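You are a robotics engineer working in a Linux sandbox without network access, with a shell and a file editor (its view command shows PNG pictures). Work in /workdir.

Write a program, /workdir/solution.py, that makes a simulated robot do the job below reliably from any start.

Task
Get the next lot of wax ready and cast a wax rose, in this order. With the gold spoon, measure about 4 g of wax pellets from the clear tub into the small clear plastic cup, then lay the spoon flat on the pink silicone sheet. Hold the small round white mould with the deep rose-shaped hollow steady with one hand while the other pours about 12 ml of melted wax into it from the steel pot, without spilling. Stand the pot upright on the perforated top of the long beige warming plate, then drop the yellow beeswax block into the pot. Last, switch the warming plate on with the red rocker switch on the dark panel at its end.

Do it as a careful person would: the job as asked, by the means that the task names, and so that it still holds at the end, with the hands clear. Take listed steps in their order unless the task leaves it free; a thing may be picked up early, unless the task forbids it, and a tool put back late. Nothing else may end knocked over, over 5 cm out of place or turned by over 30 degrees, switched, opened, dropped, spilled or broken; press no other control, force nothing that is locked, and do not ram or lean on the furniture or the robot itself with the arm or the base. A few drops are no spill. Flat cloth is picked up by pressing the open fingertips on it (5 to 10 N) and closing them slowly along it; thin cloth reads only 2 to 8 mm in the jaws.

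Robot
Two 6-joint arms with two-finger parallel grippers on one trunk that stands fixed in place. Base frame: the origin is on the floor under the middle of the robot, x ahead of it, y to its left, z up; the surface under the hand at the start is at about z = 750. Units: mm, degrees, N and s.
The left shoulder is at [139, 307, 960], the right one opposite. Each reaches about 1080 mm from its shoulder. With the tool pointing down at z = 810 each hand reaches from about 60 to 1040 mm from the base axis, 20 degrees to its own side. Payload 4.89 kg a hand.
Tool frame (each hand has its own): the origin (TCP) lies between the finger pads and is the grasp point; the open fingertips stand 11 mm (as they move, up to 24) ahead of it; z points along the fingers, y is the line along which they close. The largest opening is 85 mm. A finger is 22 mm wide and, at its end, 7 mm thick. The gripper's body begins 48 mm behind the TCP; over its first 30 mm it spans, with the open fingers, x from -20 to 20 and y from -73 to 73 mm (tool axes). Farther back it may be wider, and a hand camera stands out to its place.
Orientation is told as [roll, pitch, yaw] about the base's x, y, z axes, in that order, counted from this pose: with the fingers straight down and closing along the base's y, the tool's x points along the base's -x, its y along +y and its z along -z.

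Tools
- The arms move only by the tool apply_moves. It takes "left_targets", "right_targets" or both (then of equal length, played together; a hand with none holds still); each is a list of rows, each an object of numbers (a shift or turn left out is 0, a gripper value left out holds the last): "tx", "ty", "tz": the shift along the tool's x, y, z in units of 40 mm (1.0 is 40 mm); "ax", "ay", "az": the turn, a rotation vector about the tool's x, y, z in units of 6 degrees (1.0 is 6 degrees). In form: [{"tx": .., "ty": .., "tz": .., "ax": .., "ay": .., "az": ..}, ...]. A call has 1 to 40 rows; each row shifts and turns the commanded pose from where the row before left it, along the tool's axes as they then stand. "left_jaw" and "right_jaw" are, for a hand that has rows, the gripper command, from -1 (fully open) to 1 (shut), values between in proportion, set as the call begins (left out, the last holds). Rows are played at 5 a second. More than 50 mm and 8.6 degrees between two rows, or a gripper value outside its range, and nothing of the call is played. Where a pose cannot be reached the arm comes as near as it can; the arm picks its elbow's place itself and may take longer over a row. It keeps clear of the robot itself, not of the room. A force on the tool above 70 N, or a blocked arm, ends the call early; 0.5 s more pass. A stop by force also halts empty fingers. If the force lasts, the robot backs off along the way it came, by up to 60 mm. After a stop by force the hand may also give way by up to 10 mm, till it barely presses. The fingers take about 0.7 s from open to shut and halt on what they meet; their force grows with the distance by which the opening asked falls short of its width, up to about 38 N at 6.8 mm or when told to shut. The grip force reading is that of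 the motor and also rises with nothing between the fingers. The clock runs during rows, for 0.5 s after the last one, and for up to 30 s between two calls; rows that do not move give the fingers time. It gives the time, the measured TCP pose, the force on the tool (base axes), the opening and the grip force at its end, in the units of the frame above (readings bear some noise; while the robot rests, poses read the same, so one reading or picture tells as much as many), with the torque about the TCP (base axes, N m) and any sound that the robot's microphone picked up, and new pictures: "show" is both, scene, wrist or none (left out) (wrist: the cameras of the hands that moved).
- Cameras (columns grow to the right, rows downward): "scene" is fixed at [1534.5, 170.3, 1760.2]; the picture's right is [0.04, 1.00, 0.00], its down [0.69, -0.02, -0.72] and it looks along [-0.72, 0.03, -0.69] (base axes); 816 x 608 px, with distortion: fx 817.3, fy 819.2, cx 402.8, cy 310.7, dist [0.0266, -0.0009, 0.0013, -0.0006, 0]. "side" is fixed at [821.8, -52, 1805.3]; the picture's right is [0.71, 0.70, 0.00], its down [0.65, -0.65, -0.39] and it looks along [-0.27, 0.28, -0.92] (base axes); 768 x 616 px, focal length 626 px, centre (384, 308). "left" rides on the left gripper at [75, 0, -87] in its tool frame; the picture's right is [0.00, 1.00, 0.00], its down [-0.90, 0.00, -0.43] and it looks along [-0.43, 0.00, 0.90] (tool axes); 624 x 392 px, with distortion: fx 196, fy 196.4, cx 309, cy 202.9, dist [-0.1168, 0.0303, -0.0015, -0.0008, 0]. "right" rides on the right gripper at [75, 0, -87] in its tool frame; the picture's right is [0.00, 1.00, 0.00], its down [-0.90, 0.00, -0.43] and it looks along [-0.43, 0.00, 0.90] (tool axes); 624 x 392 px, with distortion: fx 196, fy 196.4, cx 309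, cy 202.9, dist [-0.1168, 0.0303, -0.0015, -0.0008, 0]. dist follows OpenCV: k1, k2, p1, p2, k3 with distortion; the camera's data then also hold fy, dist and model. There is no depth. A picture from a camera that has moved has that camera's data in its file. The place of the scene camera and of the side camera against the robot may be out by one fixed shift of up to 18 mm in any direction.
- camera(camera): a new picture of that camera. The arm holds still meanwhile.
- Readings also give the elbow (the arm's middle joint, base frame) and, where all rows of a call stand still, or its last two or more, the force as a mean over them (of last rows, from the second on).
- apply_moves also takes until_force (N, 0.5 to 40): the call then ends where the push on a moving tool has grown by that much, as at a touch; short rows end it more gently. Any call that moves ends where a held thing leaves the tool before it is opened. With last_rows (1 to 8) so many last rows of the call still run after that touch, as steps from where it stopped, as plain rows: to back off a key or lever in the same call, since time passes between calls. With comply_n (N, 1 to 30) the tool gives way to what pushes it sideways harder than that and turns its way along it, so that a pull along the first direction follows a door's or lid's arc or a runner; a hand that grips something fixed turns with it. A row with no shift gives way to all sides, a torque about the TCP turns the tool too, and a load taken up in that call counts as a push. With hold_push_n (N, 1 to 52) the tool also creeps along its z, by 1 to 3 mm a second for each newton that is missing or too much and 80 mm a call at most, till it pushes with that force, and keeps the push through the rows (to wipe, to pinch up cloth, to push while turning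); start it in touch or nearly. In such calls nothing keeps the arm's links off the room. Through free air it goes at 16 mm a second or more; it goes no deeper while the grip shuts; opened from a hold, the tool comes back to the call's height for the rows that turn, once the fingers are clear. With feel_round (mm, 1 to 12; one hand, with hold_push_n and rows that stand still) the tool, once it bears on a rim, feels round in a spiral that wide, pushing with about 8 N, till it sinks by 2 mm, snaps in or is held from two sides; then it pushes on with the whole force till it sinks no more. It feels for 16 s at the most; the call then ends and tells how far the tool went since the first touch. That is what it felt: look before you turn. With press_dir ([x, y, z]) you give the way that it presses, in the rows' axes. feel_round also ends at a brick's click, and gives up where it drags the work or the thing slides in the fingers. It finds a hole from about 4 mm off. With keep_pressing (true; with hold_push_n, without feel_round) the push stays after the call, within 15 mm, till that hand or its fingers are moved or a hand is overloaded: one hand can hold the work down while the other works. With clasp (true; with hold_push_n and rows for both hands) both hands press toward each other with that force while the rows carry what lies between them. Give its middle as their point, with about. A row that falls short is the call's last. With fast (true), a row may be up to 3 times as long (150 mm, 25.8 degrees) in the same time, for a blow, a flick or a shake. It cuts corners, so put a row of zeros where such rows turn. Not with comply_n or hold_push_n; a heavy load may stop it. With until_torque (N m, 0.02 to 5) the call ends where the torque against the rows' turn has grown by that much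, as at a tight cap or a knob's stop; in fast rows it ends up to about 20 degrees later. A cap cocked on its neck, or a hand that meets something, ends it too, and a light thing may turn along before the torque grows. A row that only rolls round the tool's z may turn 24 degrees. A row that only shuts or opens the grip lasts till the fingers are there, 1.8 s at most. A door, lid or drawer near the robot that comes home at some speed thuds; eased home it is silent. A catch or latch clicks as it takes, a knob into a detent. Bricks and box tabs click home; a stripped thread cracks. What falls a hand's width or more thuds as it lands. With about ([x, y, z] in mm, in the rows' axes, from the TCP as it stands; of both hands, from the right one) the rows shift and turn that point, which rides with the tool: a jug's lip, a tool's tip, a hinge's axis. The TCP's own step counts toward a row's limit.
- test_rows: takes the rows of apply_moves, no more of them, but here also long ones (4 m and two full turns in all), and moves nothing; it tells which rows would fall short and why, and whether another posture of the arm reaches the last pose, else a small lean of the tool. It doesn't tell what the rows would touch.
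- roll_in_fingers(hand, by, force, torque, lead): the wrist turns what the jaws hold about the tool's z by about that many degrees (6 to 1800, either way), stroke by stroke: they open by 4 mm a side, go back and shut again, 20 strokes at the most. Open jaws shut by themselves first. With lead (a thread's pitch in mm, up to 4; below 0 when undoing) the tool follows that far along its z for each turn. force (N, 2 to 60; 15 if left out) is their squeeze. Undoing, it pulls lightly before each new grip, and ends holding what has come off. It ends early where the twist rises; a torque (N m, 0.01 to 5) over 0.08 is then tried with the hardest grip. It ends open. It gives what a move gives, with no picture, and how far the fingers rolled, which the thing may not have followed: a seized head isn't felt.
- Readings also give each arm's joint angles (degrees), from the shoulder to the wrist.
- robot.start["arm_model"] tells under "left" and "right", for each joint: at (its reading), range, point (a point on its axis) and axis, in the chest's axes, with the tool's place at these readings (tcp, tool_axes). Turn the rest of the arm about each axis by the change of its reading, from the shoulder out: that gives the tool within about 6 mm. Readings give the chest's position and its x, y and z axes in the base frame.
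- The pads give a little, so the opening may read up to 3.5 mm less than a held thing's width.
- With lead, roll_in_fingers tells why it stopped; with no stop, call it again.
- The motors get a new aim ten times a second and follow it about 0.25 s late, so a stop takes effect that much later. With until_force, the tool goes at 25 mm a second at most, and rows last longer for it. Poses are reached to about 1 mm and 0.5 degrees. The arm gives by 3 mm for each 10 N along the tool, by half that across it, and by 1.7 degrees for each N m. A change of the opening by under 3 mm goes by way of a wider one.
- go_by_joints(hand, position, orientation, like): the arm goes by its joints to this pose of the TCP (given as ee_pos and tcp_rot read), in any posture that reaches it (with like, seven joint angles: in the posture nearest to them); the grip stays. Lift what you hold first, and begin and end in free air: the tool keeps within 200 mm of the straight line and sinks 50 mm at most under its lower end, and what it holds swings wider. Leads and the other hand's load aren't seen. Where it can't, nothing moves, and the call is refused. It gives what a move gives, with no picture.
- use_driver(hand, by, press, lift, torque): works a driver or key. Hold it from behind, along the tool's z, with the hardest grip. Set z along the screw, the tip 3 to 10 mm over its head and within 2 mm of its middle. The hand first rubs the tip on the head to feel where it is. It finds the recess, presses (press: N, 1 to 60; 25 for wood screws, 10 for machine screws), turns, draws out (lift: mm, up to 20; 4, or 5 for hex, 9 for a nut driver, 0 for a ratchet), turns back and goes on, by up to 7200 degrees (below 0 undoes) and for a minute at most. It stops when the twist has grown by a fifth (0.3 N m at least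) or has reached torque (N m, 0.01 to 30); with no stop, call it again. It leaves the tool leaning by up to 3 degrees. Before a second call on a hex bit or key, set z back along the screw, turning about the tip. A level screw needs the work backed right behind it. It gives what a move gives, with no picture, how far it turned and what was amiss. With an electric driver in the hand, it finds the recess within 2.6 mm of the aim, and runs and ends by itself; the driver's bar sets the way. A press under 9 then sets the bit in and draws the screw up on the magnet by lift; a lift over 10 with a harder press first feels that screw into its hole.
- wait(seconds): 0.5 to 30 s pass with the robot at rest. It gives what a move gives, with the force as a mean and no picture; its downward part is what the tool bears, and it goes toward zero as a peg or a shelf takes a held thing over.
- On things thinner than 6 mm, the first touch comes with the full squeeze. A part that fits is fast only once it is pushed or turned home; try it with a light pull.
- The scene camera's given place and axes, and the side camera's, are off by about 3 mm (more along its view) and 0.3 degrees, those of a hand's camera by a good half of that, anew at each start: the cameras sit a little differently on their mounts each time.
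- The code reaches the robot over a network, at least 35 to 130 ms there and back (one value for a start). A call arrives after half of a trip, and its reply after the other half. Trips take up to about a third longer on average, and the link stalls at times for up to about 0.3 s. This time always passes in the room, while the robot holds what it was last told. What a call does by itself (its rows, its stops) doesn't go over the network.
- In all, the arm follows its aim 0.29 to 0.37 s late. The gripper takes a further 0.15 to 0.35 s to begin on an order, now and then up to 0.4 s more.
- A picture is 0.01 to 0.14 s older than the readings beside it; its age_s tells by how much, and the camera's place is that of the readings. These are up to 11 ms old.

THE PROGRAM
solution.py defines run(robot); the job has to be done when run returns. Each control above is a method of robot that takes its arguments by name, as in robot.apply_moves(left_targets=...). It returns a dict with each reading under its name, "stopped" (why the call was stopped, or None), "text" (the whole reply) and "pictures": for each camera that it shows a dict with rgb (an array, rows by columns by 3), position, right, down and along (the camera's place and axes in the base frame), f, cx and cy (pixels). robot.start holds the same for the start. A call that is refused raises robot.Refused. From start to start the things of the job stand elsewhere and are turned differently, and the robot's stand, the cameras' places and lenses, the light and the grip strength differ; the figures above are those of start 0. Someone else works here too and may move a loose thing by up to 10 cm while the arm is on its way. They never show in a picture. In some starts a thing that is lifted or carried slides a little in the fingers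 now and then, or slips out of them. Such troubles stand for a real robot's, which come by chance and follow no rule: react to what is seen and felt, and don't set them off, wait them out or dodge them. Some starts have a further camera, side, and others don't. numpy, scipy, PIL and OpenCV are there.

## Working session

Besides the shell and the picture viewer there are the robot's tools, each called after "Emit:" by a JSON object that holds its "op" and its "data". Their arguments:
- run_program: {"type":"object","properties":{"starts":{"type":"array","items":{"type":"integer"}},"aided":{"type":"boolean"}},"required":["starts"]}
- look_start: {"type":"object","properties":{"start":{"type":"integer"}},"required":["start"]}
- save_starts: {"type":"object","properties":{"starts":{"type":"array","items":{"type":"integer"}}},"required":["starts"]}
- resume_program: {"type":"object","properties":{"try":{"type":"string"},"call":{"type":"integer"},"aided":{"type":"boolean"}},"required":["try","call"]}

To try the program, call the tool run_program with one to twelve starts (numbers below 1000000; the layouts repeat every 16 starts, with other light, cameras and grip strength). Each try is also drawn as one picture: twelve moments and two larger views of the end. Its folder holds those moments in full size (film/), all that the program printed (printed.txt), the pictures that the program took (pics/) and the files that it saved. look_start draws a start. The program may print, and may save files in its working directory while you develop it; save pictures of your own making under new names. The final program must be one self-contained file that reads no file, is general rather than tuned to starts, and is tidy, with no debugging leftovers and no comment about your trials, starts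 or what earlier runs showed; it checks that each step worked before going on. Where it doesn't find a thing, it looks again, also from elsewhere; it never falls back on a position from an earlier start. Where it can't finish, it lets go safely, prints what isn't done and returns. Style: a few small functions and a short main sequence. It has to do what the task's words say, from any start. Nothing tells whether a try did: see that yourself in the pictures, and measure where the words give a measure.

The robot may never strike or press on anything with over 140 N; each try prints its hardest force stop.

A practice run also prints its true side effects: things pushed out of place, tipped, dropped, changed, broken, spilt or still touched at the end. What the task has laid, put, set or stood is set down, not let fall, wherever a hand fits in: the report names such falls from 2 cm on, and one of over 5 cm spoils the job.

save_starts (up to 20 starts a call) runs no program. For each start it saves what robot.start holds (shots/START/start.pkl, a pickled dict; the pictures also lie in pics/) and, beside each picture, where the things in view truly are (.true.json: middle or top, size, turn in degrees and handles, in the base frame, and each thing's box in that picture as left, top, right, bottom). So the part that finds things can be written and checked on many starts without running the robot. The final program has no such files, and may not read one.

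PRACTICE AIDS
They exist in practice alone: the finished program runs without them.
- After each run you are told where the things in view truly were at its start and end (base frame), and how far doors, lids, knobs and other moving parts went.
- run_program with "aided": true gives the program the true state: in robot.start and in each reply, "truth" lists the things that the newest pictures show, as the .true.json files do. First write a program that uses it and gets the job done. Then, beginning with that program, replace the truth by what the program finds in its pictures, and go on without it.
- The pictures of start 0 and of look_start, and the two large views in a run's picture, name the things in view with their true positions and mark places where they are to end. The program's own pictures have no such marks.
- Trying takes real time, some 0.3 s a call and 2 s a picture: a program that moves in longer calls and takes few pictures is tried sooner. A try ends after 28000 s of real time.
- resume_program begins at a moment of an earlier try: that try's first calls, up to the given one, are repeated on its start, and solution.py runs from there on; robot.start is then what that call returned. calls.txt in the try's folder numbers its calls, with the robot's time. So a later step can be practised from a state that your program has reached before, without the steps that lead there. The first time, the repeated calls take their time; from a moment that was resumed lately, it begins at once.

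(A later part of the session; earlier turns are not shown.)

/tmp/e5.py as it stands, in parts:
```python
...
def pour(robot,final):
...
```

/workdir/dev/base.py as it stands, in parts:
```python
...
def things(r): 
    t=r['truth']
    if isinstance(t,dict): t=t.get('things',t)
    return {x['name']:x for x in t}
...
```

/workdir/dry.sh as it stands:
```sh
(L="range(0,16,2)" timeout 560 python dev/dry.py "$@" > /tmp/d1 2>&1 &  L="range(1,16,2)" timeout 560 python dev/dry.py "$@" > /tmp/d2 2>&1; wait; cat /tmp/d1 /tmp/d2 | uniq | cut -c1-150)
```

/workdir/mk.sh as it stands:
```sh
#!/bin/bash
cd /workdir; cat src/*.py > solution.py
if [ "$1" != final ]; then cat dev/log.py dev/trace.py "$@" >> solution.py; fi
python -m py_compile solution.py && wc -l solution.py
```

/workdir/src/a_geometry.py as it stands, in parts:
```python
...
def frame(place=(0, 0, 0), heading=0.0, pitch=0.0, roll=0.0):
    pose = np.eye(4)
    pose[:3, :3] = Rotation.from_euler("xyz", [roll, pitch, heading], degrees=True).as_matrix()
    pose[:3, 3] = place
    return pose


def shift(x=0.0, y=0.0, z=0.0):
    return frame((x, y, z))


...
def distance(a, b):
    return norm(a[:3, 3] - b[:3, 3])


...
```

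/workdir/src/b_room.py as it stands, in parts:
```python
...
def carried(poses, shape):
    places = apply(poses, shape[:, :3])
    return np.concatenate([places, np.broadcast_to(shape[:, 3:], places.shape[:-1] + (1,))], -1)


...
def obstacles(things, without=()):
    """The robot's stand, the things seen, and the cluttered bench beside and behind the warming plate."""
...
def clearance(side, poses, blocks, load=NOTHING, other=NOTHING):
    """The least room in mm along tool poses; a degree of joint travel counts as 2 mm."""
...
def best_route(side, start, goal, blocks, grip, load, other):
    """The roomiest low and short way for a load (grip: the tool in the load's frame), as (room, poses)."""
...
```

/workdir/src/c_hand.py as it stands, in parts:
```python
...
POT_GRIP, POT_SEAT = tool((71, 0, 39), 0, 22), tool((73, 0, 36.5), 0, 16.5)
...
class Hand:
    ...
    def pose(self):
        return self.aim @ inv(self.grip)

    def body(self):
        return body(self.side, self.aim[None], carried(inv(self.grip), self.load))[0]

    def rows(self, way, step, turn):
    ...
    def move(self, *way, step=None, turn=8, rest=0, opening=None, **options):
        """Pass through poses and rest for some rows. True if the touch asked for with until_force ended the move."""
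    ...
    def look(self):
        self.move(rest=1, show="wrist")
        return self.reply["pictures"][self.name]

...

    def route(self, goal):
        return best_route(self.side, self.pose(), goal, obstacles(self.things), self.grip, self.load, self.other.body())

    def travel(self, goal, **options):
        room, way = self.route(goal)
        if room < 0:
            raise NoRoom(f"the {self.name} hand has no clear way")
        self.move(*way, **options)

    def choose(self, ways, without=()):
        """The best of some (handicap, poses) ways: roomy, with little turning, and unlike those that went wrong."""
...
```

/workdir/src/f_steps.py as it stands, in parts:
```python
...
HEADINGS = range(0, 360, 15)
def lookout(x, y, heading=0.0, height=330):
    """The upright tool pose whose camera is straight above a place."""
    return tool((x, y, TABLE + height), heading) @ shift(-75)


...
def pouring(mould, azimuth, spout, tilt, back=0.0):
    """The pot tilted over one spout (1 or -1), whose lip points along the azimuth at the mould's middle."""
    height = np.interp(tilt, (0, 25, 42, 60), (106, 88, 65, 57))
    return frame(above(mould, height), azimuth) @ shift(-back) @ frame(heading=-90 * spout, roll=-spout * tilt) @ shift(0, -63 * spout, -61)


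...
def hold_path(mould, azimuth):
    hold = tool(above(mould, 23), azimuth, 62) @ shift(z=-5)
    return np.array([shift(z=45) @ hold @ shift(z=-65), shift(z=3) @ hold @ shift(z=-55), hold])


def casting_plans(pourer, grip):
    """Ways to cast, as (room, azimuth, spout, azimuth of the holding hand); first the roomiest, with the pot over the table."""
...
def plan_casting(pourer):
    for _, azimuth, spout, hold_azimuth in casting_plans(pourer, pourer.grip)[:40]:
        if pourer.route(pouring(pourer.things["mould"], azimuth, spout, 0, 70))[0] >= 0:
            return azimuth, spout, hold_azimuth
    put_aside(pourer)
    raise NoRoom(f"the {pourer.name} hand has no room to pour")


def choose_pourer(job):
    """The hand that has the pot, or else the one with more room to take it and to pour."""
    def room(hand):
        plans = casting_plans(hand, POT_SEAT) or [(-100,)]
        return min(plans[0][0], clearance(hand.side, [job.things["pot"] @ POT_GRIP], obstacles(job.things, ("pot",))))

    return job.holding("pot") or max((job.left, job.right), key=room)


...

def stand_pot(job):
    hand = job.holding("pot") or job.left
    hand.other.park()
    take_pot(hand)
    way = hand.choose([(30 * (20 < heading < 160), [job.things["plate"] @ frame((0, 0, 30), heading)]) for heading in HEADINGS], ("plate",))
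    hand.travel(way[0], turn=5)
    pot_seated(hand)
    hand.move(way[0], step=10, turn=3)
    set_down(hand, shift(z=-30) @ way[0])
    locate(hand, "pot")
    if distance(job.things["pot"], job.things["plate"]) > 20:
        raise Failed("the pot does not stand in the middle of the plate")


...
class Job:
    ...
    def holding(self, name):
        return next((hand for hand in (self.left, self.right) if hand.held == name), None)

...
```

```bash
cd /workdir; python - <<'E'
def sub(f,a,b):
    s=open(f).read(); assert s.count(a)==1,(f,a,s.count(a)); open(f,'w').write(s.replace(a,b))
c,e,f='src/c_hand.py','src/e_find.py','src/f_steps.py'
sub(f,'''    """The hand that has the pot, or else the one with more room to take it and to pour."""
    def room(hand):
        plans = casting_plans(hand, POT_SEAT) or [(-100,)]
        return min(plans[0][0], clearance(hand.side, [job.things["pot"] @ POT_GRIP], obstacles(job.things, ("pot",))))

    return job.holding("pot") or max((job.left, job.right), key=room)
''','''    """The hand that has the pot; else the right one, unless it is short of room and the left has more."""
    def room(hand):
        plans, grip = casting_plans(hand, POT_SEAT) or [(-100,)], job.things["pot"] @ POT_GRIP
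        return min(plans[0][0], clearance(hand.side, [grip @ shift(z=-90), grip], obstacles(job.things, ("pot",))), 12)

    return job.holding("pot") or max((job.right, job.left), key=room)
''')
sub(f,'''    way = hand.choose([(30 * (20 < heading < 160), [job.things["plate"] @ frame((0, 0, 30), heading)]) for heading in HEADINGS], ("plate",))
''','''    places = [job.things["plate"] @ frame((0, 0, 30), heading) for heading in range(-180, 16, 15)]
    way = hand.choose([(max(240 - distance(place @ shift(190), job.things["block"]), 0), [place]) for place in places], ("plate",))
''')
sub(f,'''def stand_pot(job):
''','''def stand_pot(job):
    """Stand the pot in the middle of the plate, its handle clear of the block and of the switch."""
''')
E
./mk.sh; bash dry.sh; 
```

```text
1114 solution.py
0 None t 366 cpu 3.9 spare 9 room 30 survey ['right', 40, 1, 85, 33, 22]
2 None t 347 cpu 5.2 spare 10 room 22 drop_block/take_block/pick ['left', 350, -1, 290, 43, 24]
4 None t 392 cpu 5.9 spare 12 room 30 survey ['left', 190, 1, 250, 25, 24]
6 None t 393 cpu 7.2 spare 10 room 19 stand_pot ['right', 20, 1, 65, 63, 21]
8 None t 376 cpu 7.4 spare 6 room 13 stand_pot ['right', 20, 1, 65, 67, 23]
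10 None t 359 cpu 6.7 spare 15 room 21 stand_pot ['right', 20, 1, 65, 29, 20]
12 None t 355 cpu 5.0 spare 16 room 30 survey ['right', 20, 1, 65, 41, 23]
14 None t 382 cpu 5.6 spare 8 room 16 stand_pot ['right', 30, 1, 75, 8, 13]
1 None t 369 cpu 7.9 spare 11 room 25 cast_rose/hold_mould ['left', 250, 1, 280, 16, 12]
3 None t 380 cpu 6.2 spare 13 room 30 switch_on/approach ['left', 190, 1, 250, 32, 26]
5 None t 347 cpu 8.6 spare 7 room 14 drop_block/take_block/pick ['left', 320, -1, 275, 32, 23]
7 None t 400 cpu 7.9 spare 7 room 27 stand_pot ['left', 190, 1, 250, 29, 14]
9 None t 370 cpu 7.0 spare 7 room 30 switch_on/approach ['left', 190, 1, 250, 26, 11]
11 None t 365 cpu 8.1 spare 9 room 19 stand_pot ['right', 50, -1, 20, 18, 12]
13 None t 383 cpu 4.1 spare 12 room 30 survey ['right', 110, -1, 65, 24, 23]
15 None t 362 cpu 6.3 spare 14 room 29 drop_block/approach ['right', 110, -1, 65, 24, 23]
```

```bash
cd /workdir; bash dry.sh 1 2 3 | awk '/^[0-9]/{if($8<6||$10<8||$NF+0<6||flag)print; flag=0; n++; next} {print; flag=1} END{print n}'
```

```text
cast_rose: the left hand has no clear way
Not done: pour 12 ml of wax into the mould; stand the pot on the plate; drop the block into the pot; switch the plate on
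0 1 t 258 cpu 14.6 spare 9 room -0 cast_rose/hold_mould ['right', 270, -1, 210, 12, 8]
14 3 t 392 cpu 7.3 spare 3 room 6 cast_rose/take_pot/pick_up ['left', 0, -1, -60, 41, 13]
48
```

```bash
cd /workdir; python - <<'E'
def sub(f,a,b):
    s=open(f).read(); assert s.count(a)==1,(f,a,s.count(a)); open(f,'w').write(s.replace(a,b))
c,e,f='src/c_hand.py','src/e_find.py','src/f_steps.py'
sub(f,'''    for _, azimuth, spout, hold_azimuth in casting_plans(pourer, pourer.grip)[:40]:
        if pourer.route(pouring(pourer.things["mould"], azimuth, spout, 0, 70))[0] >= 0:
            return azimuth, spout, hold_azimuth
''','''    """The best way to cast that both hands can get to; if there is none, the pot is put down for the other hand."""
    mould = pourer.things["mould"]
    for _, azimuth, spout, hold_azimuth in casting_plans(pourer, pourer.grip)[:40]:
        ready = pouring(mould, azimuth, spout, 0, 70)
        if pourer.route(ready)[0] >= 0 and pourer.other.route(hold_path(mould, hold_azimuth)[0], ready)[0] >= 3:
            return azimuth, spout, hold_azimuth
''')
sub(c,'''    def body(self):
        return body(self.side, self.aim[None], carried(inv(self.grip), self.load))[0]
''','''    def body(self, pose=None):
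        aim = self.aim if pose is None else pose @ self.grip
        return body(self.side, aim[None], carried(inv(self.grip), self.load))[0]
''')
sub(c,'''    def route(self, goal):
        return best_route(self.side, self.pose(), goal, obstacles(self.things), self.grip, self.load, self.other.body())
''','''    def route(self, goal, other_at=None):
        return best_route(self.side, self.pose(), goal, obstacles(self.things), self.grip, self.load, self.other.body(other_at))
''')
E
cat > dev/dump.py <<'E'

# ======== calibration: tip the cup or the mould out on the table after the job
_job_run = real_run
def real_run(robot):
    _job_run(robot); job = robot.job
    name = {49:'cup',50:'cup',67:'cup',48:'cup',68:'mould',53:'mould',56:'mould'}.get(START)
    if not name: return
    hand = job.left if name == 'cup' else job.right
    P = job.things[name]; ways = []
    for az in range(0, 360, 15):
        for s in (1, -1):
            h = hold_path(P, az); top = shift(z=110) @ h[2]
            ways.append((0, [*h, top, top @ frame(heading=s*60), top @ frame(heading=s*120), top @ frame(heading=s*175)]))
    way = hand.choose(ways, (name,)); hand.travel(way[0], opening=85); hand.move(way[1], way[2], step=10)
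    hand.move(rest=7, opening=60 if name == 'mould' else 40); hand.move(way[3], step=15)
    hand.move(*way[4:], turn=5, rest=30); hand.move(way[5], way[4], way[3]); hand.move(way[2], step=10); hand.move(rest=5, opening=85); hand.move(way[1], way[0])
    hand.travel(lookout(*P[:2, 3], 0, 150)); hand.look()
E
./mk.sh; L="[0]" python dev/dry.py 1; ./mk.sh dev/dump.py;  L="[0,1,2,3,4,5,8]" python dev/dry.py | cut -c1-120
```

```text
1118 solution.py
0 1 t 371 cpu 10.1 spare 9 room 8 cast_rose/hold_mould ['right', 260, -1, 200, 7, 8]
1135 solution.py
0 None t 366 cpu 4.5 spare 9 room 30 survey ['right', 40, 1, 85, 33, 22]
1 None t 369 cpu 7.2 spare 11 room 25 cast_rose/hold_mould ['left', 250, 1, 280, 16, 12]
2 None t 347 cpu 6.2 spare 10 room 22 drop_block/take_block/pick ['left', 350, -1, 290, 43, 24]
3 None t 380 cpu 6.3 spare 13 room 30 switch_on/approach ['left', 190, 1, 250, 32, 26]
4 None t 392 cpu 5.3 spare 12 room 30 survey ['left', 190, 1, 250, 25, 24]
5 None t 347 cpu 5.5 spare 7 room 14 drop_block/take_block/pick ['left', 320, -1, 275, 32, 23]
8 None t 376 cpu 7.2 spare 6 room 13 stand_pot ['right', 20, 1, 65, 67, 23]
```

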